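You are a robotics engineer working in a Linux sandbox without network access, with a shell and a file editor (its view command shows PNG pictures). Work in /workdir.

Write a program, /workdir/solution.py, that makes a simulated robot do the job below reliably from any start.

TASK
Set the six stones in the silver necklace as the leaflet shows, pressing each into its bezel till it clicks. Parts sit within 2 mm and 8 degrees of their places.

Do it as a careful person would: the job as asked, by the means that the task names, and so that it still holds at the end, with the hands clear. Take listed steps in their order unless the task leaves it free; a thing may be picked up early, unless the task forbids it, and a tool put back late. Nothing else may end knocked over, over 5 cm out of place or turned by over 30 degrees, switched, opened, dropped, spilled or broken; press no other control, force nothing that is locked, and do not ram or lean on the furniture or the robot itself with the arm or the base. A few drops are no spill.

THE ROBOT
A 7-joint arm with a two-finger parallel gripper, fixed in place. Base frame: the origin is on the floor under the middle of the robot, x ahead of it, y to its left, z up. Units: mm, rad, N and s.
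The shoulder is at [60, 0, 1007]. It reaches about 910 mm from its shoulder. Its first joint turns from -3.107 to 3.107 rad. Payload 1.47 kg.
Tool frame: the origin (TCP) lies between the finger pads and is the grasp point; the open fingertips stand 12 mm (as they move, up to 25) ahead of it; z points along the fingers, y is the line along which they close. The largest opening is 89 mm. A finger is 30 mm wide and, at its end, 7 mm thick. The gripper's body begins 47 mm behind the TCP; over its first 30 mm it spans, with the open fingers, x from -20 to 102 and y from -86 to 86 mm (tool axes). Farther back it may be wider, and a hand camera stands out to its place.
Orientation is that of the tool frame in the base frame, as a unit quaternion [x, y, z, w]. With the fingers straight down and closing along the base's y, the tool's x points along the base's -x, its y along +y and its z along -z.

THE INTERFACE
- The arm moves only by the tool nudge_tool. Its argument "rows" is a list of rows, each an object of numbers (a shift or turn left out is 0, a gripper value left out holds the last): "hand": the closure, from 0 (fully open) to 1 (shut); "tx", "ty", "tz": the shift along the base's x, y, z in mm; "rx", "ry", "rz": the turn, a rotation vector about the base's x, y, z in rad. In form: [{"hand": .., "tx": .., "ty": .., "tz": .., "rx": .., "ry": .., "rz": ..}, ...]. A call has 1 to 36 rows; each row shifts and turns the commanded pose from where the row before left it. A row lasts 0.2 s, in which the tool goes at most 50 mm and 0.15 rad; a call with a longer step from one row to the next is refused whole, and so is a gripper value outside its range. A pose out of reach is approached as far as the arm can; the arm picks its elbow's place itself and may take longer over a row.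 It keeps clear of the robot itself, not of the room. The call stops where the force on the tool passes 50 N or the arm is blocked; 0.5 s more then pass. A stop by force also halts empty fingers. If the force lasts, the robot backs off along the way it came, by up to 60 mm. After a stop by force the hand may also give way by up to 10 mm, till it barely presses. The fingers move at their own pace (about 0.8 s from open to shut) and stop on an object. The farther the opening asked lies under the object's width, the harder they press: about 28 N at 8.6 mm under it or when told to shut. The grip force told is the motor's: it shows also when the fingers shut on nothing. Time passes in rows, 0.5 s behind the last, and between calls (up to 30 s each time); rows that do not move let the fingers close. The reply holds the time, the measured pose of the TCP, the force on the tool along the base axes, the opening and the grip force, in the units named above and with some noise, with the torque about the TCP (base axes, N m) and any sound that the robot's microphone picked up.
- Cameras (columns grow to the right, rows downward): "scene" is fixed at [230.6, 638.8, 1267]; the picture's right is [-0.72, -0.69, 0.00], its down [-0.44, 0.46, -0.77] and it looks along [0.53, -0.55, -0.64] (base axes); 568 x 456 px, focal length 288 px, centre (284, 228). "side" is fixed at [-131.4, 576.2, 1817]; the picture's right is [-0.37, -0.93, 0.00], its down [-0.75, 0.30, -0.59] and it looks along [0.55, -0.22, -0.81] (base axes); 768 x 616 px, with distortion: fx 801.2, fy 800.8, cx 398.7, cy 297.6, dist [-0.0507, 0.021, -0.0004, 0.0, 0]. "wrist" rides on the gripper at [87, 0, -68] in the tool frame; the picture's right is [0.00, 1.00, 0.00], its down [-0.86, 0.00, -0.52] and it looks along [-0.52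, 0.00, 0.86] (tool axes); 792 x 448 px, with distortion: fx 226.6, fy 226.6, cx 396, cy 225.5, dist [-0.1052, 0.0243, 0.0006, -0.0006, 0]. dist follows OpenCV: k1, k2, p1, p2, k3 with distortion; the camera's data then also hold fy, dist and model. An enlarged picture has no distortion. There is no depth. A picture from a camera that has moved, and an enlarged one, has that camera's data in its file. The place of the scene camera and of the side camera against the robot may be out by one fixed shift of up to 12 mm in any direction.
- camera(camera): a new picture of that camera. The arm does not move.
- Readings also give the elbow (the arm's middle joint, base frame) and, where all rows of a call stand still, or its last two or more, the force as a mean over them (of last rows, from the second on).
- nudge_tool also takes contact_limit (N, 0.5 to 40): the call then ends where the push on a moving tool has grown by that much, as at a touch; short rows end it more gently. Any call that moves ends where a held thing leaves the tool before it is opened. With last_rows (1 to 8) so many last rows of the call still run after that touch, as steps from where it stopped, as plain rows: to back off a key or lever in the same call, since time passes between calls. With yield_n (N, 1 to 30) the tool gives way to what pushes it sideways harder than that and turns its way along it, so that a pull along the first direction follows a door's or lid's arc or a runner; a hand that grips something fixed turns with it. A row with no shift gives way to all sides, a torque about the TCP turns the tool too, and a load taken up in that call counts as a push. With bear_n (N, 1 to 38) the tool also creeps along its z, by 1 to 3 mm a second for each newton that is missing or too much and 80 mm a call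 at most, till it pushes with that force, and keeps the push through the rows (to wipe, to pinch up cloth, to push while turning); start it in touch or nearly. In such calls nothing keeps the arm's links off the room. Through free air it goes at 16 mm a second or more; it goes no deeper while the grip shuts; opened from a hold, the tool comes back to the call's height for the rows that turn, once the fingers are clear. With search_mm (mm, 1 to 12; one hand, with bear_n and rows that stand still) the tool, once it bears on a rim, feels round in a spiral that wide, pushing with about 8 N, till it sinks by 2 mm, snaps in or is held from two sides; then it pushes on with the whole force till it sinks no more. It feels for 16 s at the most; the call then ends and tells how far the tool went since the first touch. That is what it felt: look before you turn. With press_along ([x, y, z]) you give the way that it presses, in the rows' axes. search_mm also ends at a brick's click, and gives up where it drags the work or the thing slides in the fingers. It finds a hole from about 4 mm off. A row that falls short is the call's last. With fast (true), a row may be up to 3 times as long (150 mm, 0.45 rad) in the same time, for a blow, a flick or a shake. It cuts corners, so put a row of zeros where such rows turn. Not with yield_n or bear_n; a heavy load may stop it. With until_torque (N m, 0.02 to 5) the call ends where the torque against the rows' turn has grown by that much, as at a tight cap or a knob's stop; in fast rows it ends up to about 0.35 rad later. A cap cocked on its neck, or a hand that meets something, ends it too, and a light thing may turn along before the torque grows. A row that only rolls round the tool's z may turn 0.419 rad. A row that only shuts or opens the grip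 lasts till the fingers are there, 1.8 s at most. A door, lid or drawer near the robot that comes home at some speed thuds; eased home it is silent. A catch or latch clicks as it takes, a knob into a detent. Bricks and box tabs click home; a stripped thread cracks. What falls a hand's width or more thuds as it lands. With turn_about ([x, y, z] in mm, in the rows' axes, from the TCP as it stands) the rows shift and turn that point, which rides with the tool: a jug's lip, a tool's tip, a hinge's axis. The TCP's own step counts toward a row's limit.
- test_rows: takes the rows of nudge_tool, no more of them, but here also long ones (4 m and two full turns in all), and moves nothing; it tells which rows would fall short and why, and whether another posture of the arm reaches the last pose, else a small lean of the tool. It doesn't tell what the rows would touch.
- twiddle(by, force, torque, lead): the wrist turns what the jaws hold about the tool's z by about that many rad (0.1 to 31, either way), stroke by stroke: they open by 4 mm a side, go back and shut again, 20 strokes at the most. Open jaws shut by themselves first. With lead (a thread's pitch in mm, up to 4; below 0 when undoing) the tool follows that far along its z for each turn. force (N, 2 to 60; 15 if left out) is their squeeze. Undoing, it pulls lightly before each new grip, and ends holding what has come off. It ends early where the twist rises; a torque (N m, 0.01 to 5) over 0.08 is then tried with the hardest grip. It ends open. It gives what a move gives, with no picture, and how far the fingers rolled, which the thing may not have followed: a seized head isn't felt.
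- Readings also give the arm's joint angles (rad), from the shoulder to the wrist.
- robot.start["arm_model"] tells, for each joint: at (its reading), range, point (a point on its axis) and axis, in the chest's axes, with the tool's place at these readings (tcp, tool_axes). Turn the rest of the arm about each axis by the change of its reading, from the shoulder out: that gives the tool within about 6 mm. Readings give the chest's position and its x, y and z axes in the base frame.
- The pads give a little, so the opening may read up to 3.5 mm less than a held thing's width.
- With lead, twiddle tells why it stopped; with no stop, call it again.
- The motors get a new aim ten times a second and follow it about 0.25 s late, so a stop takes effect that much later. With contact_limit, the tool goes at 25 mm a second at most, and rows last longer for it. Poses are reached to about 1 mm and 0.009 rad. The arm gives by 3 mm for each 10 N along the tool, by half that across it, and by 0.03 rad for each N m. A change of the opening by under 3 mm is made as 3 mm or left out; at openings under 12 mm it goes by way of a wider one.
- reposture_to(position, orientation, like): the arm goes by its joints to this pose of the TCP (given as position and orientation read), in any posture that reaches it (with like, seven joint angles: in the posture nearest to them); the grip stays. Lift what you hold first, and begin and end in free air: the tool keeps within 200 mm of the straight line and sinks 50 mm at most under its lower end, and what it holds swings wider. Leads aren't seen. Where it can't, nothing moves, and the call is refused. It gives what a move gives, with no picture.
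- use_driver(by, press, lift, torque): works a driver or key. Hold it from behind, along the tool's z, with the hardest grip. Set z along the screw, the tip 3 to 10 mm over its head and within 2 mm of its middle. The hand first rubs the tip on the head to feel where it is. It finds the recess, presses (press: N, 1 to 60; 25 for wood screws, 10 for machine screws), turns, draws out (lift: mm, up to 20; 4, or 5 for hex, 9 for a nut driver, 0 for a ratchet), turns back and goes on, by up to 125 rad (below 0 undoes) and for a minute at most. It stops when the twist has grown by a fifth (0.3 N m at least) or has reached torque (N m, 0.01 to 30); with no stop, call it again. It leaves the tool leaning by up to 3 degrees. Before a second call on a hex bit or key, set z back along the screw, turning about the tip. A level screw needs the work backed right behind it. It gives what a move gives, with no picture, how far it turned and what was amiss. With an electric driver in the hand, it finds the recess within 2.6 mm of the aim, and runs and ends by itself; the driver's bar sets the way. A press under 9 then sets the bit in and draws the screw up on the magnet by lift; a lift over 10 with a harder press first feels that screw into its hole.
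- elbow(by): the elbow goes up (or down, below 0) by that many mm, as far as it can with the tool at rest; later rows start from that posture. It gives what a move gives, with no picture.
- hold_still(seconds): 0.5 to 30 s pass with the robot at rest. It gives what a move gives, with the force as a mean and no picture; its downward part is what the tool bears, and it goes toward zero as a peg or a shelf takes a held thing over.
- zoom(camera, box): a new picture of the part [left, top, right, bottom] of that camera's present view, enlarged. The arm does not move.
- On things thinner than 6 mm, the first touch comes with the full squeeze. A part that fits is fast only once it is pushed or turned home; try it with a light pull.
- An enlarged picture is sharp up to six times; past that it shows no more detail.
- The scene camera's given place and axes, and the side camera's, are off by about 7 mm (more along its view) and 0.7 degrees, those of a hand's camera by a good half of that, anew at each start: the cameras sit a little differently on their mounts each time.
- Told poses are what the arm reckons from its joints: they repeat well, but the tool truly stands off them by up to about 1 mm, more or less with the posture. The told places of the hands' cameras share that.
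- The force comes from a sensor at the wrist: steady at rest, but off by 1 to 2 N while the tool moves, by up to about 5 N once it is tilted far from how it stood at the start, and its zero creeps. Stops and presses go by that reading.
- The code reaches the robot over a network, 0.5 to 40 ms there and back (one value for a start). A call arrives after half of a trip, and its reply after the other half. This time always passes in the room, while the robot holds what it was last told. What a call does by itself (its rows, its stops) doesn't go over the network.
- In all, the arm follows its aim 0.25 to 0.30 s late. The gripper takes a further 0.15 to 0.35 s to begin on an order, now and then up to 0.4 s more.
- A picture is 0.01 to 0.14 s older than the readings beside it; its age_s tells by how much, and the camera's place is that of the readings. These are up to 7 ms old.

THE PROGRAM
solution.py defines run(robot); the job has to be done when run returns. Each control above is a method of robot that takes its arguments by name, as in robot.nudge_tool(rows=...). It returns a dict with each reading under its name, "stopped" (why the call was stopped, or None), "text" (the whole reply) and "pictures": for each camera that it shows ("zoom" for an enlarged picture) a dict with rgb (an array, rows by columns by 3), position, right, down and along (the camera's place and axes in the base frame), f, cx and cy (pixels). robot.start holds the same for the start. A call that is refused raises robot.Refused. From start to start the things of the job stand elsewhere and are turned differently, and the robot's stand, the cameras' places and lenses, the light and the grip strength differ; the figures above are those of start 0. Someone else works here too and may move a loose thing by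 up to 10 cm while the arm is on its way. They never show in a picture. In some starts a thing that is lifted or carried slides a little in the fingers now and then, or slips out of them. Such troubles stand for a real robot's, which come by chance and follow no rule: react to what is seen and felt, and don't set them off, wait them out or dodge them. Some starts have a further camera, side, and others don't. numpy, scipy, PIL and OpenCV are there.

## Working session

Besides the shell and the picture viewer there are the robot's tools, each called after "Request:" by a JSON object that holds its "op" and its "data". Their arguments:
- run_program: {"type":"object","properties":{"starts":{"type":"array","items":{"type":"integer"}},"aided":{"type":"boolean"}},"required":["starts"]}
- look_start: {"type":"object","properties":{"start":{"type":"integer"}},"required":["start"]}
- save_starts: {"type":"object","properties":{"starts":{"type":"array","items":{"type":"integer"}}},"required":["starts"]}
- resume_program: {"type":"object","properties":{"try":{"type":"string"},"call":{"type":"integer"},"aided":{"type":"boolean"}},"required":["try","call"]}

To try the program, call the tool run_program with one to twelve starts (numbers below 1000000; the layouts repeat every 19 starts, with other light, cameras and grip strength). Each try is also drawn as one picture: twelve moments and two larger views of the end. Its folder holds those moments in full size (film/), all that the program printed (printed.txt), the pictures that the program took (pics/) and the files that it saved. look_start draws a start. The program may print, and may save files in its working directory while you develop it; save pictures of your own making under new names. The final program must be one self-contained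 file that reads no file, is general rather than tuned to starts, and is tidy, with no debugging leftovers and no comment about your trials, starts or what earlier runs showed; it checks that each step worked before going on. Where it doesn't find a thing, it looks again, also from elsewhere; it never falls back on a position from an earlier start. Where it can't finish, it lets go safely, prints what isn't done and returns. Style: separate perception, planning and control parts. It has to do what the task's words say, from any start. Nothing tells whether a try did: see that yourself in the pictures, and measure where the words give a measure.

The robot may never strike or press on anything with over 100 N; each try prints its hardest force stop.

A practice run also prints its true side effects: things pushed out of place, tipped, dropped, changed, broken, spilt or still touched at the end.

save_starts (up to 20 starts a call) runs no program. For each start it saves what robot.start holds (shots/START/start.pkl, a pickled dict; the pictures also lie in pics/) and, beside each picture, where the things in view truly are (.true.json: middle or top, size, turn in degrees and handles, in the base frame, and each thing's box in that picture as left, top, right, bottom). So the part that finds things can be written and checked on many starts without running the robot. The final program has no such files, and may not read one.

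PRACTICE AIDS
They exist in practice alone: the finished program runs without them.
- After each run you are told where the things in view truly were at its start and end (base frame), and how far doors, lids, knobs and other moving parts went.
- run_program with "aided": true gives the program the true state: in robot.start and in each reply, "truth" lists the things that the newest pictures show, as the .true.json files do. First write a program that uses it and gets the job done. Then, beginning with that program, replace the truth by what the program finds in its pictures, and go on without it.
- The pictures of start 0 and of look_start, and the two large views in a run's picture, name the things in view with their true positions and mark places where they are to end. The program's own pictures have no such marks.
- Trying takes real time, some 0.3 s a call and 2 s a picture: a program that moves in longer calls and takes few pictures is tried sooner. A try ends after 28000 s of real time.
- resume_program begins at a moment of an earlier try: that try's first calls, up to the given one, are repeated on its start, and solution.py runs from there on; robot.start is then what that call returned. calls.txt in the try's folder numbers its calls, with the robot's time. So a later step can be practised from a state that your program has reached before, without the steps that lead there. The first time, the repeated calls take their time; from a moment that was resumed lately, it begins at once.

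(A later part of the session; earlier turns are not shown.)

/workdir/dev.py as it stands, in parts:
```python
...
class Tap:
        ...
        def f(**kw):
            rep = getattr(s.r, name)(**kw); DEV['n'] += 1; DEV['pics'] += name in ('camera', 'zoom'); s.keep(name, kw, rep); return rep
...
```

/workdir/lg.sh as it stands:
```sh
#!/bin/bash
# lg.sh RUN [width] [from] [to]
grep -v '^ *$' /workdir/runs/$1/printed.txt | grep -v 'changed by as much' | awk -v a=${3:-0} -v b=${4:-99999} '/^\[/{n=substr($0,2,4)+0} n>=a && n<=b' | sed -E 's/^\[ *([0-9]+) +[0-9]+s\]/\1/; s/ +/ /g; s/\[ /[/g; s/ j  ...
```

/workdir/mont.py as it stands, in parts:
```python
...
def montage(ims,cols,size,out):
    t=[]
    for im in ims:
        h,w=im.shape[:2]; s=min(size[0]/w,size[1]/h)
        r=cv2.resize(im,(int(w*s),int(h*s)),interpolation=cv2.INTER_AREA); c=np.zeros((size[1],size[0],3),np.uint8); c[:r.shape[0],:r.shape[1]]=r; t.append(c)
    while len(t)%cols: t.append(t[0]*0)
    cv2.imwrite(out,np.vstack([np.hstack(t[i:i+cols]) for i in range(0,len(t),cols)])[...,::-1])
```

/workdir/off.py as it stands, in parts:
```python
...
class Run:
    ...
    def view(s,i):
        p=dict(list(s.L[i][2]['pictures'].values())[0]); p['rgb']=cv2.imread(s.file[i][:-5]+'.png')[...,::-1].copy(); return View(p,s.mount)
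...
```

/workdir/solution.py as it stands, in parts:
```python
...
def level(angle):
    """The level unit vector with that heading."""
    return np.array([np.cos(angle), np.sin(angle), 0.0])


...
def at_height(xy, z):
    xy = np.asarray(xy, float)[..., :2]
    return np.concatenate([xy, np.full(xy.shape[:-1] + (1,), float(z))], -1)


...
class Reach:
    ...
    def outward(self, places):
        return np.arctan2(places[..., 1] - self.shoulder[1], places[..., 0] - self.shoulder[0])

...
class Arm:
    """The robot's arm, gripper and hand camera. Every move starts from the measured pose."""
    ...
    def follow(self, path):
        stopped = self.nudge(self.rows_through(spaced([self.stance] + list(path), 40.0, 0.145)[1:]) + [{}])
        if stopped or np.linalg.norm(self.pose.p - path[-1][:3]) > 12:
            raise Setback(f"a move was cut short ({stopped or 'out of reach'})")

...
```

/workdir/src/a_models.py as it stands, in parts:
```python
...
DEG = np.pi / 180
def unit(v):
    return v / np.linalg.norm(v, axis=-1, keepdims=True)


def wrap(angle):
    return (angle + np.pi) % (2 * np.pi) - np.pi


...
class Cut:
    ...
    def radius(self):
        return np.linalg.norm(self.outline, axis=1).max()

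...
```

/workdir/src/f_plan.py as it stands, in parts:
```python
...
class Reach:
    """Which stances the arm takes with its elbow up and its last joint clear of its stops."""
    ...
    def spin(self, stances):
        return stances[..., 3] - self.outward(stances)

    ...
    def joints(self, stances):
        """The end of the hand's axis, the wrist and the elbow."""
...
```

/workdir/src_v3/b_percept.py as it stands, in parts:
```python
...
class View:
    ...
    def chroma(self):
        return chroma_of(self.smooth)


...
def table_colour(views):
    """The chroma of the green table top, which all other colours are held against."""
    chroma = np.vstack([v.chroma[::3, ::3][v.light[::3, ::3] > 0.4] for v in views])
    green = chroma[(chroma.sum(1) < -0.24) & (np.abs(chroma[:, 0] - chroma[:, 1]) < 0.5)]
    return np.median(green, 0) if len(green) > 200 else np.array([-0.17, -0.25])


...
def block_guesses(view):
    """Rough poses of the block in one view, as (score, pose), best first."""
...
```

```bash
cd /workdir && ./lg.sh 020_start9 170 0 330 | grep -vE '^[0-9]+ (update|fit_block n4)' | head -90
```

```text
16 calibrate [373.85 514.28 748.83] yaw -42.92 mount [3. -1.52 -0.85] [-0.32 -0.5 -0.29] share 0.99 
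21 lower short 2.07 off [-0.05 0.29] STOP 
27 lower short 2.07 off [-0.86 -0.02] STOP 
28 calibrate [373.67 514.35 750.9 ] yaw -42.84 mount [3.08 -0.02 -2.43] [-0.18 -0.48 -0.41] share 0.87 
60 fit_stone n4 blue oval [556.08 294.07 735.4 ] tilt 0 yaw 36.7 misfit 0.09 lead 9 | truth d=[1.08 1.07 -0.6 ] tilt 0 yaw 37.0 
60 FORCE PUSH from [556.08 294.07 735.4 ]
60 turning_moves 10 costs [0.15 0.19 0.24 0.25 0.3 ] 
65 lower short 0.70 off [-0.01 -0.22] 
66 slide [-35.27 -20.91] at (546.2,287.9,757.2 spin 90 pitch -0) F [1.0, 1.0, 2.5] 
67 push True crowding 3.00 now (545.4,288.3,780.9 spin 90 pitch -0) 
85 fit_stone n4 blue oval [525.91 276.01 735.4 ] tilt 0 yaw 37.5 misfit 0.09 lead 9 | truth d=[0.91 1.01 -0.6 ] tilt 0 yaw 38.0 
85 setting_moves 1 costs [4.06] 
85 choose NONE 
85 turning_moves 10 costs [0.2 0.23 0.26 0.27 0.31] 
86 choose cost 0.20/0.0 grip (524.7,277.6,758.1 spin -83 pitch 12) w 32.0/44.0 held [-2.81 -0. 22.61] -> (396.5,263.5,758.1 spin -83 pitch 12) tilt 0 fall -1.5 
91 lower short 0.10 off [0.27 -0.25] 
93 grasp want 32.0 got 32.0 force 21.8 
96 lower short 0.00 off [0.51 0.32] STOP 
117 fit_stone n4 blue oval [398.73 263.23 735.4 ] tilt 0 yaw 45.4 misfit 0.10 lead 9 | truth d=[0.73 1.23 -0.6 ] tilt 0 yaw 45.0 
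117 setting_moves 1 costs [1.39] 
118 choose cost 1.39/1.2 grip (390.7,255.0,758.5 spin 8 pitch 0) w 23.0/35.0 held [11.5 0. 23.06] -> (354.4,510.5,783.1 spin -103 pitch 0) tilt 0 fall -4.0 
122 lower short -0.16 off [-0.15 -0.74] 
124 lower short 7.64 off [0.15 0.46] STOP 
blue oval: the fingers met something on the way down
144 fit_stone n4 blue oval [399.03 263.09 735.4 ] tilt 0 yaw 45.7 misfit 0.09 lead 9 | truth d=[1.03 1.09 -0.6 ] tilt 0 yaw 45.0 
144 setting_moves 1 costs [1.97] 
144 choose NONE 
144 turning_moves 10 costs [0.09 0.1 0.15 0.16 0.2 ] 
145 choose cost 0.09/0.0 grip (395.5,266.6,755.5 spin -83 pitch 0) w 32.0/44.0 held [5. -0. 20.14] -> (353.3,289.3,755.5 spin -90 pitch 0) tilt 0 fall -1.5 
150 lower short -0.44 off [0.55 0.71] 
152 grasp want 32.0 got 32.0 force 21.0 
155 lower short -0.34 off [0.45 -0.01] STOP 
176 fit_stone n4 blue oval [357.24 285.94 735.4 ] tilt 0 yaw 44.6 misfit 0.09 lead 9 | truth d=[0.24 0.94 -0.6 ] tilt 0 yaw 45.0 
176 setting_moves 1 costs [0.08] 
177 choose cost 0.08/0.0 grip (357.2,285.9,758.5 spin 1 pitch 0) w 23.0/35.0 held [-0. 0. 23.06] -> (362.9,502.7,783.1 spin -102 pitch 0) tilt 0 fall -4.0 
182 lower short -0.76 off [-0.04 0.26] 
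184 grasp want 23.0 got 22.8 force 21.1 
185 can_follow NO (357.3,286.2,767.8 spin 1 pitch 0) -> (363.0,502.6,791.3 spin -102 pitch 0) would fall short: row 12, 13, 14 (row 12: joint 1 at its end (1 is at the sh
blue oval: no clear way
189 lower short 0.00 off [-0.05 -0.34] STOP 
210 fit_stone n4 blue oval [356.09 286.86 735.4 ] tilt 0 yaw 135.1 misfit 0.08 lead 9 | truth d=[0.09 0.86 -0.6 ] tilt 0 yaw -45.0 
210 setting_moves 2 costs [0.01 0.07] 
211 choose cost 0.01/0.0 grip (356.1,286.9,758.5 spin 91 pitch 0) w 23.0/35.0 held [-0. 0. 23.06] -> (362.9,502.7,783.1 spin 78 pitch 0) tilt 0 fall -4.0 
216 lower short -0.26 off [-0.09 0.24] 
218 grasp want 23.0 got 22.8 force 21.6 
219 can_follow NO (356.0,287.1,768.2 spin 91 pitch 0) -> (362.7,502.9,791.8 spin 78 pitch 0) would fall short: row 11, 12, 13 (row 11: joint 1 at its end (1 is at the sho
blue oval: no clear way
223 lower short 0.10 off [-0.16 -0.15] STOP 
244 fit_stone n4 blue oval [357.28 286.3 735.4 ] tilt 0 yaw -45.4 misfit 0.09 lead 9 | truth d=[0.28 1.3 -0.6 ] tilt 0 yaw -46.0 
244 setting_moves 2 costs [0.01 0.07] 
245 choose cost 0.01/0.0 grip (357.3,286.3,758.5 spin -89 pitch 0) w 23.0/35.0 held [0. -0. 23.06] -> (362.9,502.7,783.1 spin -102 pitch 0) tilt 0 fall -4.0 
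250 lower short 0.74 off [0.22 0.4 ] 
252 grasp want 23.0 got 22.8 force 21.4 
253 can_follow NO (357.5,286.6,769.3 spin -89 pitch -0) -> (362.8,502.8,792.8 spin -102 pitch 0) would fall short: row 11, 12, 13 (row 11: joint 1 at its end (1 is at the
blue oval: no clear way
257 lower short -0.40 off [-0.12 0.22] STOP 
278 fit_stone n4 blue oval [356.75 286.69 735.4 ] tilt 0 yaw -45.3 misfit 0.08 lead 9 | truth d=[0.75 0.69 -0.6 ] tilt 0 yaw -45.0 
278 setting_moves 2 costs [0.01 0.08] 
279 choose cost 0.01/0.0 grip (356.7,286.7,758.5 spin 91 pitch 0) w 23.0/35.0 held [-0. 0. 23.06] -> (362.9,502.7,783.1 spin 78 pitch 0) tilt 0 fall -4.0 
284 lower short -0.06 off [0.05 0.41] 
286 grasp want 23.0 got 22.8 force 21.7 
287 can_follow NO (356.8,287.1,768.5 spin 91 pitch -0) -> (362.7,502.9,792.0 spin 78 pitch 0) would fall short: row 11, 12, 13 (row 11: joint 1 at its end (1 is at the sh
blue oval: no clear way
291 lower short -0.10 off [-0.33 0.81] STOP 
312 fit_stone n4 blue oval [356.64 287.73 735.4 ] tilt 0 yaw -44.9 misfit 0.09 lead 9 | truth d=[0.64 0.73 -0.6 ] tilt 0 yaw -45.0 
312 setting_moves 2 costs [0.02 0.08] 
313 choose cost 0.02/0.0 grip (356.6,287.7,758.5 spin -89 pitch 0) w 23.0/35.0 held [0. -0. 23.06] -> (362.9,502.7,783.1 spin -102 pitch 0) tilt 0 fall -4.0 
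318 lower short 0.04 off [1.06 0.37] 
320 grasp want 23.0 got 22.8 force 21.2 
321 can_follow NO (357.7,288.1,768.5 spin -89 pitch 0) -> (363.2,502.4,792.1 spin -102 pitch 0) would fall short: row 11, 12, 13 (row 11: joint 1 at its end (1 is at the 
blue oval: no clear way
325 lower short -0.30 off [-0.25 -0.5 ] STOP 
```

```bash
cd /workdir && ./lg.sh 020_start16 190 | grep -E 'FORCE|slide|push|stop |^[a-z]|fit_stone' | grep -v 'heard snap' | head -50
```

```text
9 ~ nudge_tool heard None stop stopped in row 10: the force on the tool passed its limit at 50 N (the readings are from after the stop); the commanded pose is no
70 fit_stone n4 blue oval [562.45 -204.4 741.29] tilt 33 yaw 10.7 misfit 0.12 lead 9 | truth d=[-0.55 0.6 0.29] tilt 32 yaw 11.0 
70 FORCE PUSH from [562.45 -204.4 741.29]
70 push False crowding 3.00 now (552.3,-129.2,856.9 spin 113 pitch -0) 
102 fit_stone n4 blue oval [608.01 -116.15 735.9 ] tilt 0 yaw 176.4 misfit 0.08 lead 9 | truth d=[-0.99 -0.15 -0.1 ] tilt 0 yaw -3.0 
142 fit_stone n4 red teardrop [547.34 -294.46 745.9 ] tilt 0 yaw -109.2 misfit 0.07 lead 9 | truth d=[-0.66 0.54 -0.1 ] tilt 0 yaw -110.0 
142 FORCE PUSH from [547.34 -294.46 745.9 ]
148 slide [-40.99 0.92] at (532.8,-295.0,767.7 spin -59 pitch 0) F [1.4, 0.1, 2.6] 
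149 push True crowding 3.00 now (532.1,-295.1,791.6 spin -59 pitch 0) 
167 fit_stone n4 red teardrop [509.3 -294.47 745.9 ] tilt 0 yaw -111.4 misfit 0.09 lead 9 | truth d=[-0.7 0.53 -0.1 ] tilt 0 yaw -111.0 
206 fit_stone n4 green square [568.7 -332.68 741.26] tilt 38 yaw 18.3 misfit 0.11 lead 9 | truth d=[-0.3 -0.68 0.26] tilt 40 yaw 17.0 
206 FORCE PUSH from [568.7 -332.68 741.26]
212 slide [-40.08 -8.65] at (556.6,-343.6,758.0 spin -43 pitch 12) F [0.4, -0.7, -0.1] 
213 push True crowding 3.00 now (556.4,-343.2,783.4 spin -43 pitch 12) 
231 fit_stone n4 green square [535.48 -338.07 738.61] tilt 90 yaw -26.1 misfit 0.08 lead 9 | truth d=[-0.52 -0.07 -0.39] tilt 90 yaw -26.0 
263 fit_stone n4 green square [461.33 -269.58 745.9 ] tilt 0 yaw -6.4 misfit 0.08 lead 9 | truth d=[-0.67 0.42 -0.1 ] tilt 0 yaw -7.0 
302 fit_stone n4 green square [515.33 -247.63 745.9 ] tilt 0 yaw 10.7 misfit 0.07 lead 9 | truth d=[-0.67 0.37 -0.1 ] tilt 0 yaw -169.0 
302 FORCE PUSH from [515.33 -247.63 745.9 ]
308 slide [-35.02 -21.32] at (499.5,-255.7,768.0 spin -28 pitch 0) F [0.8, 0.7, 2.2] 
309 push True crowding 3.00 now (499.2,-255.5,791.8 spin -28 pitch 0) 
327 fit_stone n4 green square [482.48 -266.39 745.9 ] tilt 0 yaw 10.9 misfit 0.09 lead 9 | truth d=[-0.52 -0.39 -0.1 ] tilt 0 yaw -169.0 
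367 fit_stone n4 yellow round [423.25 -176.41 735.9 ] tilt 0 yaw -0.3 misfit 0.09 lead 9 | truth d=[-0.75 -0.41 -0.1 ] tilt 0 yaw -143.0 
367 FORCE PUSH from [423.25 -176.41 735.9 ]
373 slide [36.82 -18.04] at (439.3,-184.0,756.5 spin 90 pitch 0) F [-0.8, 0.0, 1.1] 
374 push True crowding 3.00 now (439.5,-184.7,781.4 spin 90 pitch 0) 
392 fit_stone n4 yellow round [456.27 -192.05 735.9 ] tilt 0 yaw -38.0 misfit 0.08 lead 9 | truth d=[-0.73 -0.05 -0.1 ] tilt 0 yaw -147.0 
425 fit_stone n4 yellow round [460.3 -284.78 745.9 ] tilt 0 yaw 0.6 misfit 0.07 lead 9 | truth d=[-0.7 0.22 -0.1 ] tilt 0 yaw -139.0 
458 fit_stone n4 yellow round [460.88 -284.73 745.9 ] tilt 0 yaw 6.2 misfit 0.07 lead 9 | truth d=[-0.12 0.27 -0.1 ] tilt 0 yaw -170.0 
497 fit_stone n4 yellow round [603.09 -192.22 735.9 ] tilt 0 yaw -38.1 misfit 0.08 lead 9 | truth d=[-0.91 -0.22 -0.1 ] tilt 0 yaw 87.0 
497 FORCE PUSH from [603.09 -192.22 735.9 ]
503 slide [-38.62 13.77] at (585.3,-185.2,757.0 spin 90 pitch 0) F [0.0, -0.4, -0.1] 
504 push True crowding 3.00 now (584.8,-184.5,781.9 spin 90 pitch 0) 
522 fit_stone n4 yellow round [674.32 -222.02 735.9 ] tilt 0 yaw -25.1 misfit 0.10 lead 9 | truth d=[0.32 -0.02 -0.1 ] tilt 0 yaw 84.0 
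```

```bash
cd /workdir && python3 - <<'E'
import pickle,numpy as np
L=pickle.load(open('runs/020_start16/calls.pkl','rb'))
for c in range(0,14):
    n,kw,r=L[c]; print(c,n,r.get('position'),r.get('joint angles'),r.get('elbow'),(r.get('stopped') or '')[:60])
print(L[9][2]['text'][:900])
L=pickle.load(open('runs/020_start9/calls.pkl','rb'))
for c in (0,2,3,16,40,66,93,124,152,184,218):
    n,kw,r=L[c]; print(c,n,r.get('position'),r.get('joint angles'),r.get('elbow'))
print(L[185][2]['text'][:900])
E
./lg.sh 020_start16 200 0 45
```

```text
0 start [452.4, 216.8, 1022.7] [0.504, -0.099, 0.0, 1.991, -0.002, 1.251, -2.639] [80.0, 11.0, 1303.9] 
1 nudge_tool [452.5, 216.6, 1022.7] [0.504, -0.099, 0.0, 1.991, -0.002, 1.251, -2.639] [80.0, 11.0, 1303.9] 
2 elbow [452.5, 216.6, 1022.7] [0.504, -0.099, 0.0, 1.991, -0.002, 1.251, -2.639] [80.0, 11.0, 1303.9] 
3 nudge_tool [406.4, -50.0, 923.5] [0.134, -0.293, -0.361, 2.445, 0.086, 1.07, -2.112] [25.1, -22.9, 1302.0] 
4 camera None None None 
5 nudge_tool [416.0, -35.7, 935.9] [0.159, -0.286, -0.34, 2.405, 0.093, 1.1, -2.103] [28.0, -22.9, 1302.1] 
6 camera None None None 
7 nudge_tool [420.2, -51.0, 937.9] [0.145, -0.262, -0.361, 2.374, 0.091, 1.112, -2.1] [35.1, -21.9, 1303.2] 
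8 camera None None None 
9 nudge_tool [728.3, -88.3, 792.1] [-0.01, 0.974, -0.25, 1.093, 0.309, 1.154, -2.265] [331.0, -16.1, 1129.9] stopped in row 10: the force on the tool passed its limit at
10 nudge_tool [728.3, -88.8, 824.2] [-0.016, 0.935, -0.251, 1.066, 0.293, 1.216, -2.251] [326.1, -17.1, 1140.1] 
11 nudge_tool [728.3, -88.8, 823.5] [-0.016, 0.935, -0.251, 1.066, 0.293, 1.216, -2.253] [326.1, -17.1, 1140.1] 
12 elbow [728.3, -88.8, 823.6] [-0.016, 0.935, -0.251, 1.066, 0.293, 1.216, -2.253] [326.1, -17.1, 1140.1] 
13 nudge_tool [406.7, -49.1, 923.2] [0.126, -0.295, -0.349, 2.449, 0.087, 1.065, -2.112] [25.2, -23.0, 1302.1] 
time_s: 10.7
position: [728.3, -88.3, 792.1]
orientation: [0.551, 0.833, 0.026, -0.035]
wrist_force: [-2.8, 0.1, 0.5]
torque: [-0.01, -0.06, 0.03]
gripper_width: 89.3
grip_force: 0.0
joint angles: [-0.01, 0.974, -0.25, 1.093, 0.309, 1.154, -2.265]
elbow: [331.0, -16.1, 1129.9]
out of reach, approached as far as the arm can: row 10 (row 10: the arm is stretched; short by 8.0 mm and 0.0 rad)
joints allow a turn about the tool's z of: [5.585, -0.873]
chest position: [-0.1, 0.0, 1006.9]
chest axes: [[1.0, 0.0, 0.0001], [0.0, 1.0, 0.0], [-0.0001, 0.0, 1.0]]
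stops so far: 1, the hardest at 50 N
stopped in row 10: the force on the tool passed its limit at 50 N (the readings are from after the stop); the commanded pose is now the measured one
0 start [407.1, 189.3, 1067.3] [1.283, -0.374, -0.649, 2.042, -0.227, 1.407, -2.436] [71.1, -73.9, 1295.0]
2 elbow [407.1, 189.1, 1067.2] [1.047, -0.325, -0.463, 2.046, -0.147, 1.389, -2.51] [56.0, -53.9, 1300.0]
3 nudge_tool [347.3, 455.1, 925.0] [1.084, 0.34, -0.169, 1.717, 0.246, 1.201, -2.185] [136.1, 125.9, 1266.0]
16 zoom None None None
40 test_rows None None None
66 nudge_tool [546.2, 287.9, 757.2] [0.588, 0.609, -0.056, 1.836, 0.047, 0.7, -1.602] [237.0, 113.8, 1217.2]
93 nudge_tool [525.0, 277.3, 758.1] [1.129, 0.632, -0.562, 1.958, 0.194, 0.641, 1.424] [175.0, 177.1, 1216.8]
124 nudge_tool [390.8, 255.5, 766.1] [1.169, 0.255, -0.487, 2.433, 0.25, 0.499, -0.325] [129.0, 100.0, 1279.0]
152 nudge_tool [395.7, 267.1, 755.2] [1.573, 0.442, -0.855, 2.365, 0.651, 0.572, 0.972] [99.0, 156.8, 1257.0]
184 nudge_tool [357.3, 286.2, 757.7] [2.66, -0.67, -1.95, 2.386, -0.998, 0.75, 0.684] [257.2, -48.1, 1225.1]
218 nudge_tool [356.0, 287.1, 758.2] [2.517, -1.119, -1.728, 2.351, -1.34, 1.147, -0.719] [307.0, -113.9, 1128.0]
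would fall short: row 12, 13, 14 (row 12: joint 1 at its end (1 is at the shoulder); short by 10.0 mm and 0.07 rad; another posture of the arm reaches the last pose)
9 ~ nudge_tool heard None stop stopped in row 10: the force on the tool passed its limit at 50 N (the readings are from after the stop); the commanded pose is no
Getting my bearings: a move was cut short (stopped in row 10: the force on the tool passed its limit at 50 N (the readings are from after the stop); the commanded pose is now the measured one)
26 calibrate [465.51 -54.27 750.94] yaw -93.46 mount [0.79 -2.78 0.45] [-0.16 -0.05 -0.32] share 0.91 
26 update n4 r440 pad [501. -274.] y(604,-194)0.73 g(578,-336)0.71 y(424,-178)0.71 b(568,-202)0.70 g(536,-250)0.67 r(550,-296)0.66 <4.8>
31 lower short 0.56 off [0.08 0.13] STOP 
37 lower short 0.36 off [-0.29 0.37] STOP 
38 calibrate [465.69 -54.32 751.4 ] yaw -93.58 mount [1.15 -1.58 -0.08] [0.05 -0.13 -0.19] share 0.84 
```

```bash
cd /workdir && ls runs/020_start16/pics | head -12; ls runs/020_start16/film | head -20; cat mont.py
```

```text
000_scene.json
000_scene.png
000_side.json
000_side.png
000_wrist.json
000_wrist.png
004_wrist.json
004_wrist.png
007_wrist.json
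007_wrist.png
009_wrist.json
009_wrist.png
00_0s.png
01_24s.png
02_69s.png
03_96s.png
04_148s.png
05_193s.png
06_277s.png
07_351s.png
08_485s.png
09_611s.png
10_805s.png
11_860s.png
import pickle,sys,cv2,numpy as np
def montage(ims,cols,size,out):
    t=[]
    for im in ims:
        h,w=im.shape[:2]; s=min(size[0]/w,size[1]/h)
        r=cv2.resize(im,(int(w*s),int(h*s)),interpolation=cv2.INTER_AREA); c=np.zeros((size[1],size[0],3),np.uint8); c[:r.shape[0],:r.shape[1]]=r; t.append(c)
    while len(t)%cols: t.append(t[0]*0)
    cv2.imwrite(out,np.vstack([np.hstack(t[i:i+cols]) for i in range(0,len(t),cols)])[...,::-1])
```

```bash
cd /workdir && cat off.py | head -50; python3 - <<'E'
from off import *
import json
from PIL import Image
ims=[np.array(Image.open(f'runs/020_start16/pics/{n}.png').convert('RGB')) for n in ('000_scene','000_side','004_wrist','009_wrist')]
montage(ims,2,(700,450),'v/m.png')
E
ls runs/020_start16/pics | sed -n 1,30p | grep png | tr '\n' ' '
```

```text
"""offline helpers: load current sources and the views of a run"""
import glob,pickle,json,os,sys,time
exec(''.join(open(f).read() for f in sorted(glob.glob('/workdir/src/*.py'))))
from mont import montage
np.set_printoptions(precision=2,suppress=True,linewidth=200)
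class Run:
    def __init__(s,name):
        s.d='/workdir/runs/'+name; s.L=pickle.load(open(s.d+'/calls.pkl','rb'))
        files=sorted(glob.glob(s.d+'/pics/*.json'),key=lambda f:int(os.path.basename(f).split('_')[0])); s.file={}
        files=[f for f in files if not f.endswith('.true.json') and not os.path.basename(f).startswith('000')]
        calls=[i for i,(n,k,r) in enumerate(s.L) if i and r.get('pictures')]
        assert len(calls)==len(files),(len(calls),len(files))
        s.file=dict(zip(calls,files)); s.mount=np.zeros(6)
        for l in open(s.d+'/printed.txt'):
            if ' calibrate ' in l:
                import re; g=re.findall(r'\[([^\[\]]*)\]',l); f=lambda t:np.array(t.split(),float)
                s.mount=np.r_[f(g[2]),f(g[3])*DEG]; s.block=flat_pose(*f(g[1]),float(l.split('yaw ')[1].split()[0])*DEG)
    def view(s,i):
        p=dict(list(s.L[i][2]['pictures'].values())[0]); p['rgb']=cv2.imread(s.file[i][:-5]+'.png')[...,::-1].copy(); return View(p,s.mount)
    def last(s,upto,kind,n): return [i for i in s.file if i<=upto and s.L[i][0]==kind][-n:]
    def views(s,upto,kind,n): return [s.view(i) for i in s.last(upto,kind,n)]
    def truth(s,upto):
        T={}
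        for i in sorted(s.file):
            if i<=upto:
                new={}
                for t in s.L[i][2].get('truth',[]): new.setdefault(t['name'],[]).append(t)
                T.update({k:v for k,v in new.items() if len(v)>=len(T.get(k,[]))})
        return sum(T.values(),[])
    def updates(s):
        import re
        return [(int(m[1]),int(m[2]),int(m[3])) for m in re.finditer(r'\[ *(\d+) +\d+s\] update n(\d+) r(\d+)',open(s.d+'/printed.txt').read())]
def heights_picture(G,centre,half,cell=1.0,top=120):
    g=Grid(centre,half,cell); H=G.height(g.xy)-G.table_z
    im=cv2.applyColorMap(np.clip(np.sqrt(H/top)*255,0,255).astype(np.uint8),cv2.COLORMAP_TURBO)[...,::-1].copy()
    return im,g
000_scene.png 000_side.png 000_wrist.png 004_wrist.png 007_wrist.png 009_wrist.png 016_wrist.png 019_wrist.png 020_zoom.png 022_wrist.png 023_zoom.png 026_wrist.png 027_zoom.png 029_wrist.png 030_zoom.png 
```

View /workdir/v/m.png

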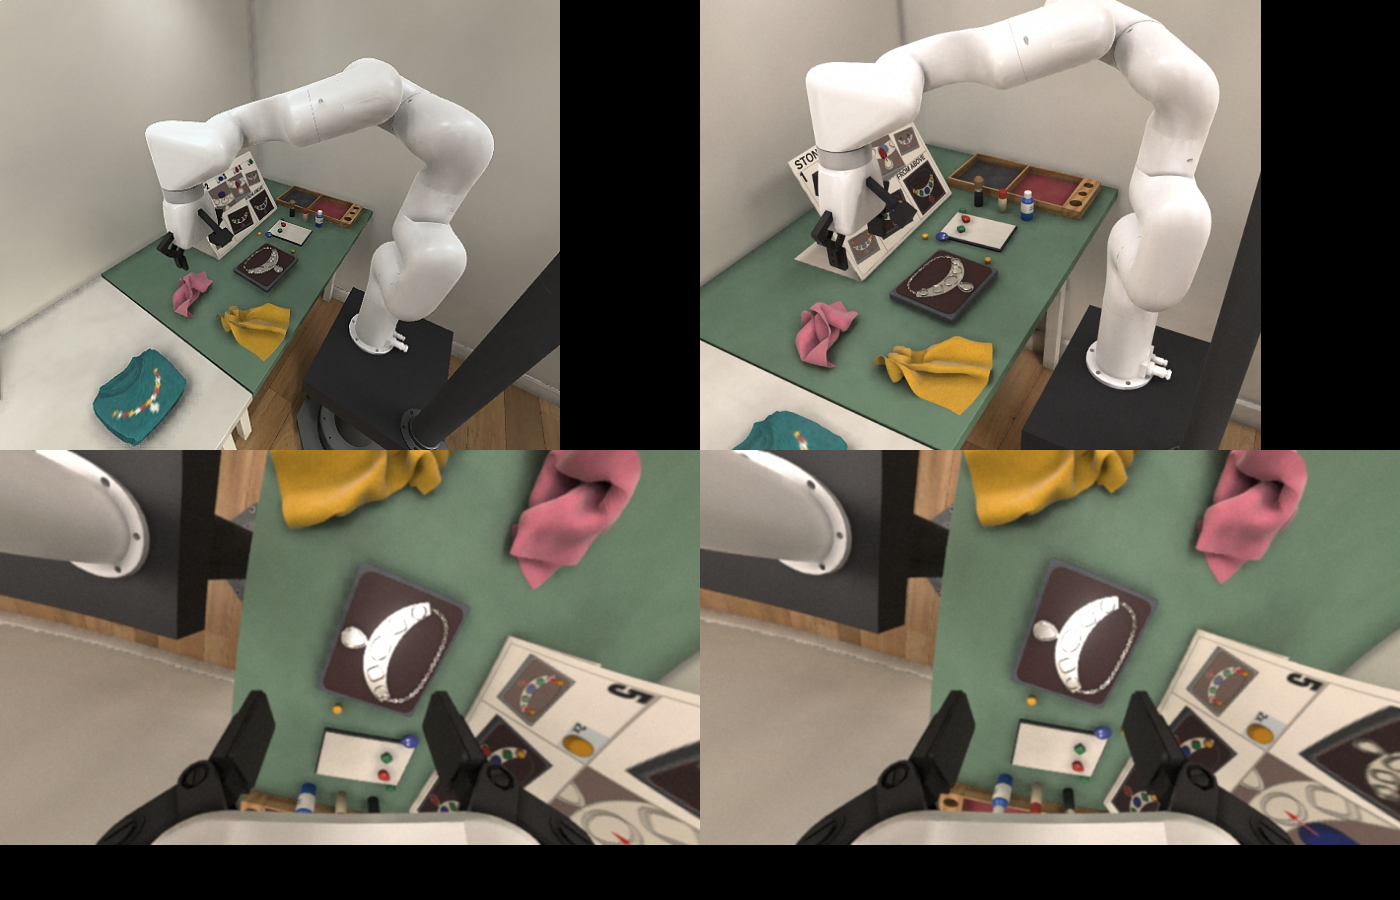

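```bash
cd /workdir && cat > t15.py <<'E'
from off import *
r=Run('020_start16'); r.mount=np.zeros(6)
ims=[]
for c in (4,6,8,14):
    v=r.view(c); G=block_guesses(v); print(c,table_colour([v]),[(round(s,2),g.p.round(0)) for s,g in G])
    redness=v.chroma[...,0]-table_colour([v])[0]
    if c in (4,):
        for limit in (0.3,0.38,0.46,0.56):
            red=((redness>limit)&(v.light<1.1)).astype(np.uint8); ims.append(np.dstack([red*255]*3)[60:340,300:640])
montage(ims,4,(340,280),'v/m.png')
E
python3 t15.py
```

```text
4 [-0.15 -0.2 ] []
6 [-0.15 -0.2 ] []
8 [-0.15 -0.2 ] [(np.float32(0.58), array([ 986., -120.,  518.]))]
14 [-0.15 -0.2 ] [(np.float32(0.79), array([469., -70., 736.]))]
```

View /workdir/v/m.png

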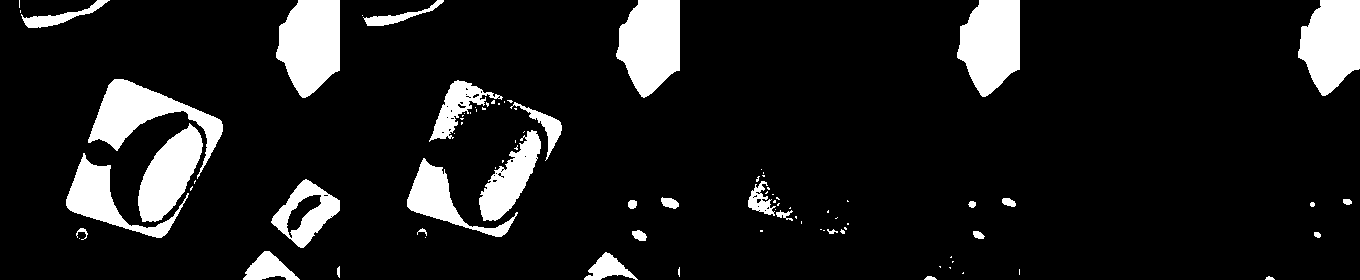

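```bash
cd /workdir && cat > t16.py <<'E'
from off import *
RE=Reach(np.array([60,0,1007.]))
for d in sorted(glob.glob('runs/01[6-9]_*')+glob.glob('runs/020_*')):
    L=pickle.load(open(d+'/calls.pkl','rb')); R=[r for n,k,r in L if r.get('joint angles')]
    J=np.array([r['joint angles'] for r in R]); E=np.array([r['elbow'] for r in R]); Pp=np.array([r['position'] for r in R])
    sh=np.array(R[0]['arm_model']['point'][1])+R[0]['chest position']
    rel=wrap(J[:,0]-np.arctan2(Pp[:,1]-sh[1],Pp[:,0]-sh[0]))
    print(d[5:].ljust(12),'z0 %.0f sh %s'%(Pp[0,2],sh.round(0)),'j1',J[:,0].min().round(1),J[:,0].max().round(1),'rel',rel[5:].min().round(1),rel[5:].max().round(1),'j2',J[:,1].min().round(1),'j3',J[5:,2].min().round(1),J[5:,2].max().round(1),'elbowz',E[:,2].min().round(0))
E
python3 t16.py; ls shots | tr '\n' ' '
```

```text
016_start0   z0 1038 sh [  60.    0. 1007.] j1 -0.3 1.7 rel -0.7 1.2 j2 -0.8 j3 -1.0 0.8 elbowz 1022.0
016_start1   z0 1082 sh [  60.    0. 1007.] j1 -0.7 1.5 rel -0.9 0.9 j2 -0.5 j3 -0.9 0.6 elbowz 1016.0
016_start10  z0 1057 sh [  60.    0. 1007.] j1 -0.2 1.7 rel -0.5 1.3 j2 -0.3 j3 -1.3 0.6 elbowz 1080.0
016_start12  z0 1064 sh [  60.   -0. 1007.] j1 -2.6 1.3 rel -2.6 3.1 j2 -1.4 j3 -0.2 2.7 elbowz 1005.0
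016_start15  z0 1021 sh [  60.    0. 1007.] j1 0.3 1.6 rel -0.6 0.6 j2 -0.5 j3 -0.7 0.6 elbowz 1180.0
016_start17  z0 1011 sh [  60.    0. 1007.] j1 -2.4 1.1 rel -2.9 0.3 j2 -1.7 j3 -0.3 2.6 elbowz 946.0
016_start18  z0 1001 sh [  60.   -0. 1007.] j1 -0.2 1.6 rel -1.0 0.7 j2 -0.3 j3 -0.8 1.0 elbowz 1118.0
016_start2   z0 1049 sh [  60.    0. 1007.] j1 0.0 1.7 rel -0.5 1.1 j2 -0.5 j3 -1.4 0.6 elbowz 1145.0
016_start3   z0 986 sh [  60.    0. 1007.] j1 0.5 2.6 rel -1.1 1.6 j2 -0.4 j3 -1.6 1.1 elbowz 1099.0
016_start6   z0 1056 sh [  60.    0. 1007.] j1 -0.7 2.7 rel -0.5 3.0 j2 -1.3 j3 -2.6 0.5 elbowz 974.0
016_start7   z0 1048 sh [  60.    0. 1007.] j1 -1.5 1.4 rel -1.2 0.3 j2 -0.8 j3 -0.3 1.2 elbowz 1157.0
016_start8   z0 1067 sh [  60.   -0. 1007.] j1 -1.0 1.8 rel -0.6 2.1 j2 -0.7 j3 -2.0 0.8 elbowz 951.0
017_start1   z0 1082 sh [  60.    0. 1007.] j1 -0.9 1.5 rel -1.2 0.8 j2 -0.5 j3 -0.9 0.9 elbowz 1026.0
017_start11  z0 1075 sh [  60.   -0. 1007.] j1 -0.9 0.9 rel -0.6 0.7 j2 -0.3 j3 -0.4 0.6 elbowz 1207.0
017_start13  z0 1016 sh [  60.   -0. 1007.] j1 -0.4 1.4 rel -0.8 0.9 j2 -0.9 j3 -1.0 0.8 elbowz 1101.0
017_start14  z0 985 sh [  60.    0. 1007.] j1 0.3 1.5 rel -0.2 1.0 j2 -0.1 j3 -1.1 0.3 elbowz 1052.0
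017_start15  z0 1021 sh [  60.    0. 1007.] j1 0.0 1.6 rel -1.0 0.6 j2 -0.5 j3 -0.7 1.0 elbowz 1181.0
017_start16  z0 1023 sh [  60.    0. 1007.] j1 -0.9 0.5 rel -0.5 1.0 j2 -0.4 j3 -0.9 0.6 elbowz 1178.0
017_start4   z0 1080 sh [  60.    0. 1007.] j1 -0.7 1.7 rel -0.3 1.9 j2 -0.6 j3 -1.9 0.4 elbowz 1116.0
017_start5   z0 1066 sh [  60.   -0. 1007.] j1 0.0 2.0 rel -1.0 0.6 j2 -0.1 j3 -0.7 1.2 elbowz 1167.0
017_start7   z0 1048 sh [  60.    0. 1007.] j1 -2.9 1.4 rel -2.6 0.2 j2 -1.6 j3 -0.3 2.4 elbowz 984.0
017_start9   z0 1067 sh [  60.    0. 1007.] j1 0.2 1.7 rel -0.6 0.9 j2 -0.4 j3 -1.0 0.8 elbowz 1122.0
018_start14  z0 985 sh [  60.    0. 1007.] j1 -0.3 1.5 rel -0.9 0.6 j2 -0.1 j3 -0.7 0.9 elbowz 1111.0
018_start6   z0 1056 sh [  60.    0. 1007.] j1 -0.7 2.5 rel -0.5 2.9 j2 -1.2 j3 -2.6 0.5 elbowz 984.0
019_start1   z0 1082 sh [  60.    0. 1007.] j1 -1.2 1.5 rel -1.7 0.8 j2 -0.5 j3 -0.9 1.7 elbowz 1059.0
019_start6   z0 1056 sh [  60.    0. 1007.] j1 -0.7 1.5 rel -0.5 2.1 j2 -0.4 j3 -2.1 0.5 elbowz 1010.0
020_start16  z0 1023 sh [  60.    0. 1007.] j1 -1.0 0.5 rel -0.8 1.1 j2 -0.4 j3 -1.1 0.6 elbowz 1091.0
020_start9   z0 1067 sh [  60.    0. 1007.] j1 0.5 2.8 rel -0.0 2.1 j2 -1.2 j3 -2.1 0.0 elbowz 1123.0
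0 1 10 11 12 13 14 15 16 17 18 2 3 4 5 6 7 8 9 
```

```bash
cd /workdir && cat > t17.py <<'E'
from off import *
RE=Reach(np.array([60,0,1007.]))
class A(Arm):
    def __init__(s,r): s.reading=r; s.reach=RE
def swivel(r):
    a=A(r); s=a.stance; end,w,e=RE.joints(s); line=unit(w-RE.shoulder); f=lambda x:unit((x-RE.shoulder)-line*((x-RE.shoulder)@line))
    u,v=f(e),f(np.array(r['elbow'])); return s,np.arctan2(np.cross(u,v)@line,u@v)/DEG,e
if __name__=='__main__':
  for a in sys.argv[1:]:
    name,c0,c1=a.split(':'); L=pickle.load(open(f'runs/{name}/calls.pkl','rb')); last=None
    for c in range(int(c0),int(c1)):
        n,k,r=L[c]
        if r.get('joint angles'):
            s,sw,e=swivel(r)
            if last is None or abs(sw-last)>4 or n=='elbow': print(c,n[:5],'r %.0f z %.0f spin %.0f pitch %.0f swivel %.0f'%(RE.radius(s),s[2],RE.spin(s)/DEG,s[4]/DEG,sw),np.round(r['joint angles'],1),'ez %.0f/%.0f'%(r['elbow'][2],e[2])); last=sw
    print()
E
python3 t17.py 020_start9:90:230 016_start17:0:400
```

```text
91 nudge r 541 z 758 spin -84 pitch 12 swivel -21 [ 1.1  0.6 -0.6  2.   0.2  0.6  1.4] ez 1217/1231
95 nudge r 427 z 765 spin -83 pitch 12 swivel -12 [ 1.4  0.3 -0.7  2.4 -0.   0.5  1.6] ez 1272/1278
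102 nudge r 426 z 856 spin -92 pitch 0 swivel -1 [ 1.5  0.  -0.6  2.4  0.   0.8  1.6] ez 1299/1299
107 nudge r 379 z 856 spin -121 pitch -0 swivel 7 [ 1.3 -0.2 -0.8  2.5 -0.2  0.7  2.2] ez 1302/1304
111 nudge r 499 z 856 spin -8 pitch 0 swivel -10 [ 1.2  0.3 -0.6  2.1  0.2  0.8 -0. ] ez 1276/1280
115 nudge r 406 z 856 spin 100 pitch 0 swivel 1 [ 1.2 -0.  -0.3  2.4 -0.   0.8 -1.7] ez 1302/1302
121 nudge r 417 z 780 spin 8 pitch -0 swivel -7 [ 1.2  0.2 -0.5  2.4  0.2  0.5 -0.3] ez 1284/1286
129 nudge r 358 z 856 spin 10 pitch 0 swivel 7 [ 1.2 -0.2 -0.5  2.6 -0.2  0.7 -0. ] ez 1303/1305
138 nudge r 501 z 856 spin -0 pitch 0 swivel -16 [ 1.5  0.4 -0.8  2.1  0.4  0.9 -0.3] ez 1270/1279
150 nudge r 429 z 755 spin -83 pitch -0 swivel -21 [ 1.6  0.4 -0.9  2.4  0.7  0.6  1. ] ez 1257/1274
158 nudge r 411 z 779 spin -89 pitch 0 swivel -16 [ 1.8  0.3 -1.   2.4  0.5  0.6  1.2] ez 1277/1287
161 nudge r 417 z 856 spin -98 pitch -0 swivel 1 [ 2.1 -0.  -1.2  2.4 -0.   0.8  1.7] ez 1300/1300
166 nudge r 386 z 856 spin -100 pitch 0 swivel 16 [ 1.8 -0.3 -1.2  2.5 -0.4  0.8  2. ] ez 1293/1304
170 nudge r 481 z 855 spin 8 pitch 0 swivel 38 [ 2.7 -0.6 -1.8  2.1 -0.8  1.   0.4] ez 1235/1286
174 nudge r 362 z 856 spin 121 pitch -0 swivel 59 [ 2.4 -1.  -1.3  2.5 -1.1  1.3 -1.3] ez 1171/1305
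180 nudge r 413 z 775 spin 1 pitch 0 swivel 37 [ 2.6 -0.6 -1.9  2.4 -0.9  0.8  0.6] ez 1232/1286
188 nudge r 412 z 766 spin -89 pitch -0 swivel 23 [ 2.8 -0.4 -2.1  2.4 -0.7  0.6  2. ] ez 1261/1283
195 nudge r 416 z 856 spin -98 pitch -0 swivel 19 [ 2.5 -0.3 -1.5  2.4 -0.4  0.8  2. ] ez 1287/1301
204 nudge r 487 z 856 spin -9 pitch -0 swivel 47 [ 2.7 -0.8 -1.7  2.1 -0.9  1.1  0.8] ez 1210/1283
208 nudge r 394 z 856 spin 100 pitch 0 swivel 64 [ 2.5 -1.1 -1.4  2.4 -1.1  1.3 -0.9] ez 1152/1303

0 start r 371 z 1011 spin 114 pitch -0 swivel -1 [ 1.1 -0.4  0.   2.3  0.   1.2 -2. ] ez 1300/1300
2 elbow r 371 z 1011 spin 114 pitch -0 swivel -1 [ 1.1 -0.4  0.   2.3  0.   1.2 -2. ] ez 1300/1300
25 nudge r 445 z 799 spin 87 pitch -0 swivel 7 [ 0.3  0.2  0.5  2.3 -0.2  0.6 -1.4] ez 1282/1283
29 elbow r 443 z 796 spin 86 pitch -0 swivel 7 [ 0.3  0.2  0.5  2.3 -0.2  0.6 -1.4] ez 1282/1283
38 nudge r 591 z 916 spin -27 pitch 0 swivel 1 [ 0.4  0.4  0.   1.6 -0.   1.1  0.5] ez 1249/1249
45 nudge r 577 z 857 spin -119 pitch -0 swivel -4 [ 0.5  0.5 -0.1  1.7  0.1  0.9  2. ] ez 1244/1245
54 nudge r 622 z 856 spin 0 pitch -0 swivel 5 [ 0.2  0.6  0.1  1.5 -0.1  1.   0. ] ez 1214/1214
58 nudge r 553 z 856 spin 82 pitch 0 swivel 12 [ 0.1  0.4  0.5  1.8 -0.2  0.9 -1.3] ez 1253/1257
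64 nudge r 547 z 787 spin 111 pitch 12 swivel 19 [-0.2  0.6  0.5  1.8 -0.2  0.9 -1.9] ez 1218/1229
70 nudge r 400 z 765 spin 85 pitch -12 swivel 5 [ 0.1  0.2  0.4  2.5 -0.5  0.6 -1. ] ez 1282/1284
77 nudge r 400 z 857 spin 95 pitch 0 swivel -1 [-0.1 -0.1  0.3  2.5  0.   0.8 -1.7] ez 1303/1303
86 nudge r 475 z 856 spin 8 pitch -0 swivel 4 [ 0.   0.2  0.3  2.2 -0.1  0.8 -0.1] ez 1287/1287
90 nudge r 382 z 857 spin -99 pitch -0 swivel -2 [-0.1 -0.1  0.2  2.5  0.   0.7  1.7] ez 1304/1304
96 nudge r 401 z 774 spin -100 pitch -0 swivel 3 [ 0.   0.2  0.3  2.5 -0.1  0.5  1.8] ez 1288/1288
102 nudge r 465 z 792 spin -78 pitch 0 swivel 11 [ 0.3  0.3  0.6  2.3 -0.3  0.6  1.6] ez 1271/1275
116 nudge r 431 z 856 spin -66 pitch -0 swivel 1 [ 0.1  0.   0.6  2.3 -0.   0.8  1.2] ez 1298/1298
125 nudge r 538 z 856 spin -0 pitch -0 swivel 16 [-0.   0.4  0.6  1.9 -0.3  0.9  0.2] ez 1256/1264
129 nudge r 430 z 856 spin 111 pitch -0 swivel 8 [-0.6  0.1  1.3  2.3 -0.2  0.8 -1.8] ez 1296/1298
135 nudge r 460 z 786 spin 96 pitch -25 swivel 18 [ 0.   0.4  0.8  2.2 -1.   0.9 -0.8] ez 1257/1270
146 nudge r 330 z 857 spin 120 pitch 0 swivel -24 [-0.1 -0.5  1.   2.7  0.6  0.9 -2.5] ez 1278/1303
150 nudge r 448 z 857 spin 8 pitch -0 swivel -39 [-1.1 -0.6  1.7  2.2  0.8  1.  -0.7] ez 1239/1294
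154 nudge r 355 z 857 spin -98 pitch 0 swivel -58 [-1.  -1.   1.3  2.5  1.   1.2  0.9] ez 1174/1305
160 nudge r 370 z 774 spin -67 pitch -0 swivel -53 [-1.  -0.9  1.7  2.5  1.2  1.   0.3] ez 1183/1295
166 nudge r 423 z 792 spin 13 pitch 0 swivel -41 [-0.9 -0.7  1.8  2.3  0.9  0.9 -0.9] ez 1225/1288
186 nudge r 498 z 857 spin 113 pitch -0 swivel -24 [-1.5 -0.4  2.1  2.1  0.5  0.9 -2.3] ez 1261/1280
190 nudge r 594 z 855 spin 0 pitch -0 swivel -53 [-1.8 -0.9  1.9  1.6  0.9  1.3 -0.5] ez 1162/1234
194 nudge r 498 z 857 spin -113 pitch 0 swivel -65 [-1.5 -1.1  1.6  2.   1.1  1.3  1.3] ez 1148/1280
200 nudge r 526 z 784 spin -57 pitch -0 swivel -58 [-1.6 -1.   1.9  1.9  1.1  1.2  0.3] ez 1142/1248
206 nudge r 467 z 792 spin -128 pitch 0 swivel -64 [-0.9 -1.1  1.7  2.1  1.2  1.2  1.4] ez 1133/1274
230 nudge r 654 z 856 spin 0 pitch -0 swivel -53 [-2.  -1.   2.1  1.2  0.9  1.3 -0.4] ez 1133/1186
234 nudge r 556 z 856 spin 114 pitch 0 swivel -28 [-1.7 -0.6  2.2  1.8  0.5  1.  -2.3] ez 1232/1256
240 nudge r 587 z 784 spin 28 pitch -0 swivel -45 [-1.8 -0.9  2.1  1.7  0.9  1.1 -1. ] ez 1159/1216
247 nudge r 561 z 774 spin 94 pitch 0 swivel -37 [-1.9 -0.8  2.3  1.8  0.8  0.9 -2.1] ez 1187/1227
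259 nudge r 524 z 856 spin 124 pitch 0 swivel -26 [-1.7 -0.5  2.2  2.   0.5  0.9 -2.5] ez 1249/1270
263 nudge r 630 z 856 spin 9 pitch -0 swivel -53 [-2.  -1.   2.   1.4  0.9  1.3 -0.6] ez 1146/1208
267 nudge r 546 z 856 spin -103 pitch 0 swivel -64 [-1.7 -1.1  1.7  1.8  1.1  1.4  1.1] ez 1143/1261
279 nudge r 482 z 792 spin -29 pitch 0 swivel -50 [-1.1 -0.9  1.9  2.1  1.   1.  -0.2] ez 1183/1270
294 nudge r 428 z 857 spin 0 pitch 0 swivel -42 [-1.3 -0.7  1.6  2.3  0.8  1.  -0.6] ez 1235/1299
299 nudge r 470 z 857 spin 113 pitch 0 swivel -19 [-1.6 -0.3  2.   2.2  0.4  0.8 -2.3] ez 1276/1289
303 nudge r 566 z 855 spin 0 pitch 0 swivel -51 [-1.9 -0.9  1.9  1.7  0.9  1.2 -0.5] ez 1179/1251
307 nudge r 470 z 858 spin -113 pitch -0 swivel -64 [-1.6 -1.1  1.6  2.1  1.1  1.3  1.2] ez 1152/1289
339 nudge r 542 z 856 spin -146 pitch -0 swivel -69 [-1.8 -1.1  1.6  1.8  1.2  1.4  1.9] ez 1126/1263
343 nudge r 671 z 857 spin 27 pitch -0 swivel -53 [-2.2 -1.1  2.1  1.1  0.9  1.4 -0.8] ez 1123/1168
347 nudge r 572 z 856 spin 113 pitch 0 swivel -33 [-1.9 -0.7  2.2  1.7  0.6  1.1 -2.4] ez 1217/1247
353 nudge r 602 z 780 spin 111 pitch -40 swivel -62 [-1.7 -1.2  2.   1.8  0.5  0.6 -1.9] ez 1099/1205
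359 nudge r 564 z 782 spin -89 pitch 29 swivel -78 [-1.5 -1.4  1.8  1.7  0.9  1.1  1.2] ez 1053/1214
360 nudge r 563 z 770 spin -89 pitch 66 swivel -96 [-1.4 -1.7  1.7  1.5  0.6  1.2  1.6] ez 949/1136
367 nudge r 563 z 857 spin -93 pitch 0 swivel -55 [-1.6 -1.   1.8  1.7  1.   1.3  1. ] ez 1166/1252
376 nudge r 630 z 857 spin 9 pitch -0 swivel -46 [-2.  -0.9  2.1  1.4  0.8  1.2 -0.6] ez 1162/1208
380 nudge r 523 z 857 spin 124 pitch 0 swivel -19 [-1.9 -0.4  2.4  2.   0.4  0.9 -2.4] ez 1259/1270
386 nudge r 563 z 793 spin 95 pitch 35 swivel -24 [-2.4 -0.8  2.6  1.6  1.   1.3 -2.4] ez 1188/1204
392 nudge r 554 z 776 spin 91 pitch -40 swivel -57 [-1.5 -1.1  2.1  1.8  0.3  0.9 -1.5] ez 1116/1204
399 nudge r 564 z 857 spin 101 pitch -0 swivel -31 [-2.  -0.6  2.2  1.8  0.6  1.  -2.1] ez 1224/1252
```

```bash
cd /workdir && cat > exp4.py <<'E'
def run(robot):
    arm=Arm(robot); R=arm.reach; print(robot.start['arm_model']['range'])
    def show(t): r=arm.reading; print(t,r['time_s'],r['position'],np.round(r['joint angles'],2),r['elbow'],r['stopped'])
    for rad,spin,pitch in ((420,-98,0),(560,0,0),(480,140,30),(370,120,0)):
        arm.follow([np.r_[at_height(R.shoulder+rad*level(0.7),980),0.7+spin*DEG,pitch*DEG]]); show('at')
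        for j3 in (-0.8,0,-2.4,0):
            q=np.array(arm.reading['joint angles']); s=arm.stance
            like=[R.outward(R.joints(s)[1])-j3,q[1],j3,q[3],0,q[5],-R.spin(s)]
            try:
                arm.reading=robot.reposture_to(position=arm.reading['position'],orientation=arm.reading['orientation'],like=[float(x) for x in like]); show(f'  like {j3}')
            except robot.Refused as e: print('refused',e)
    print(arm.reading['text'])
E
cat src/*.py exp4.py > solution.py
```

```text
(no output)
```

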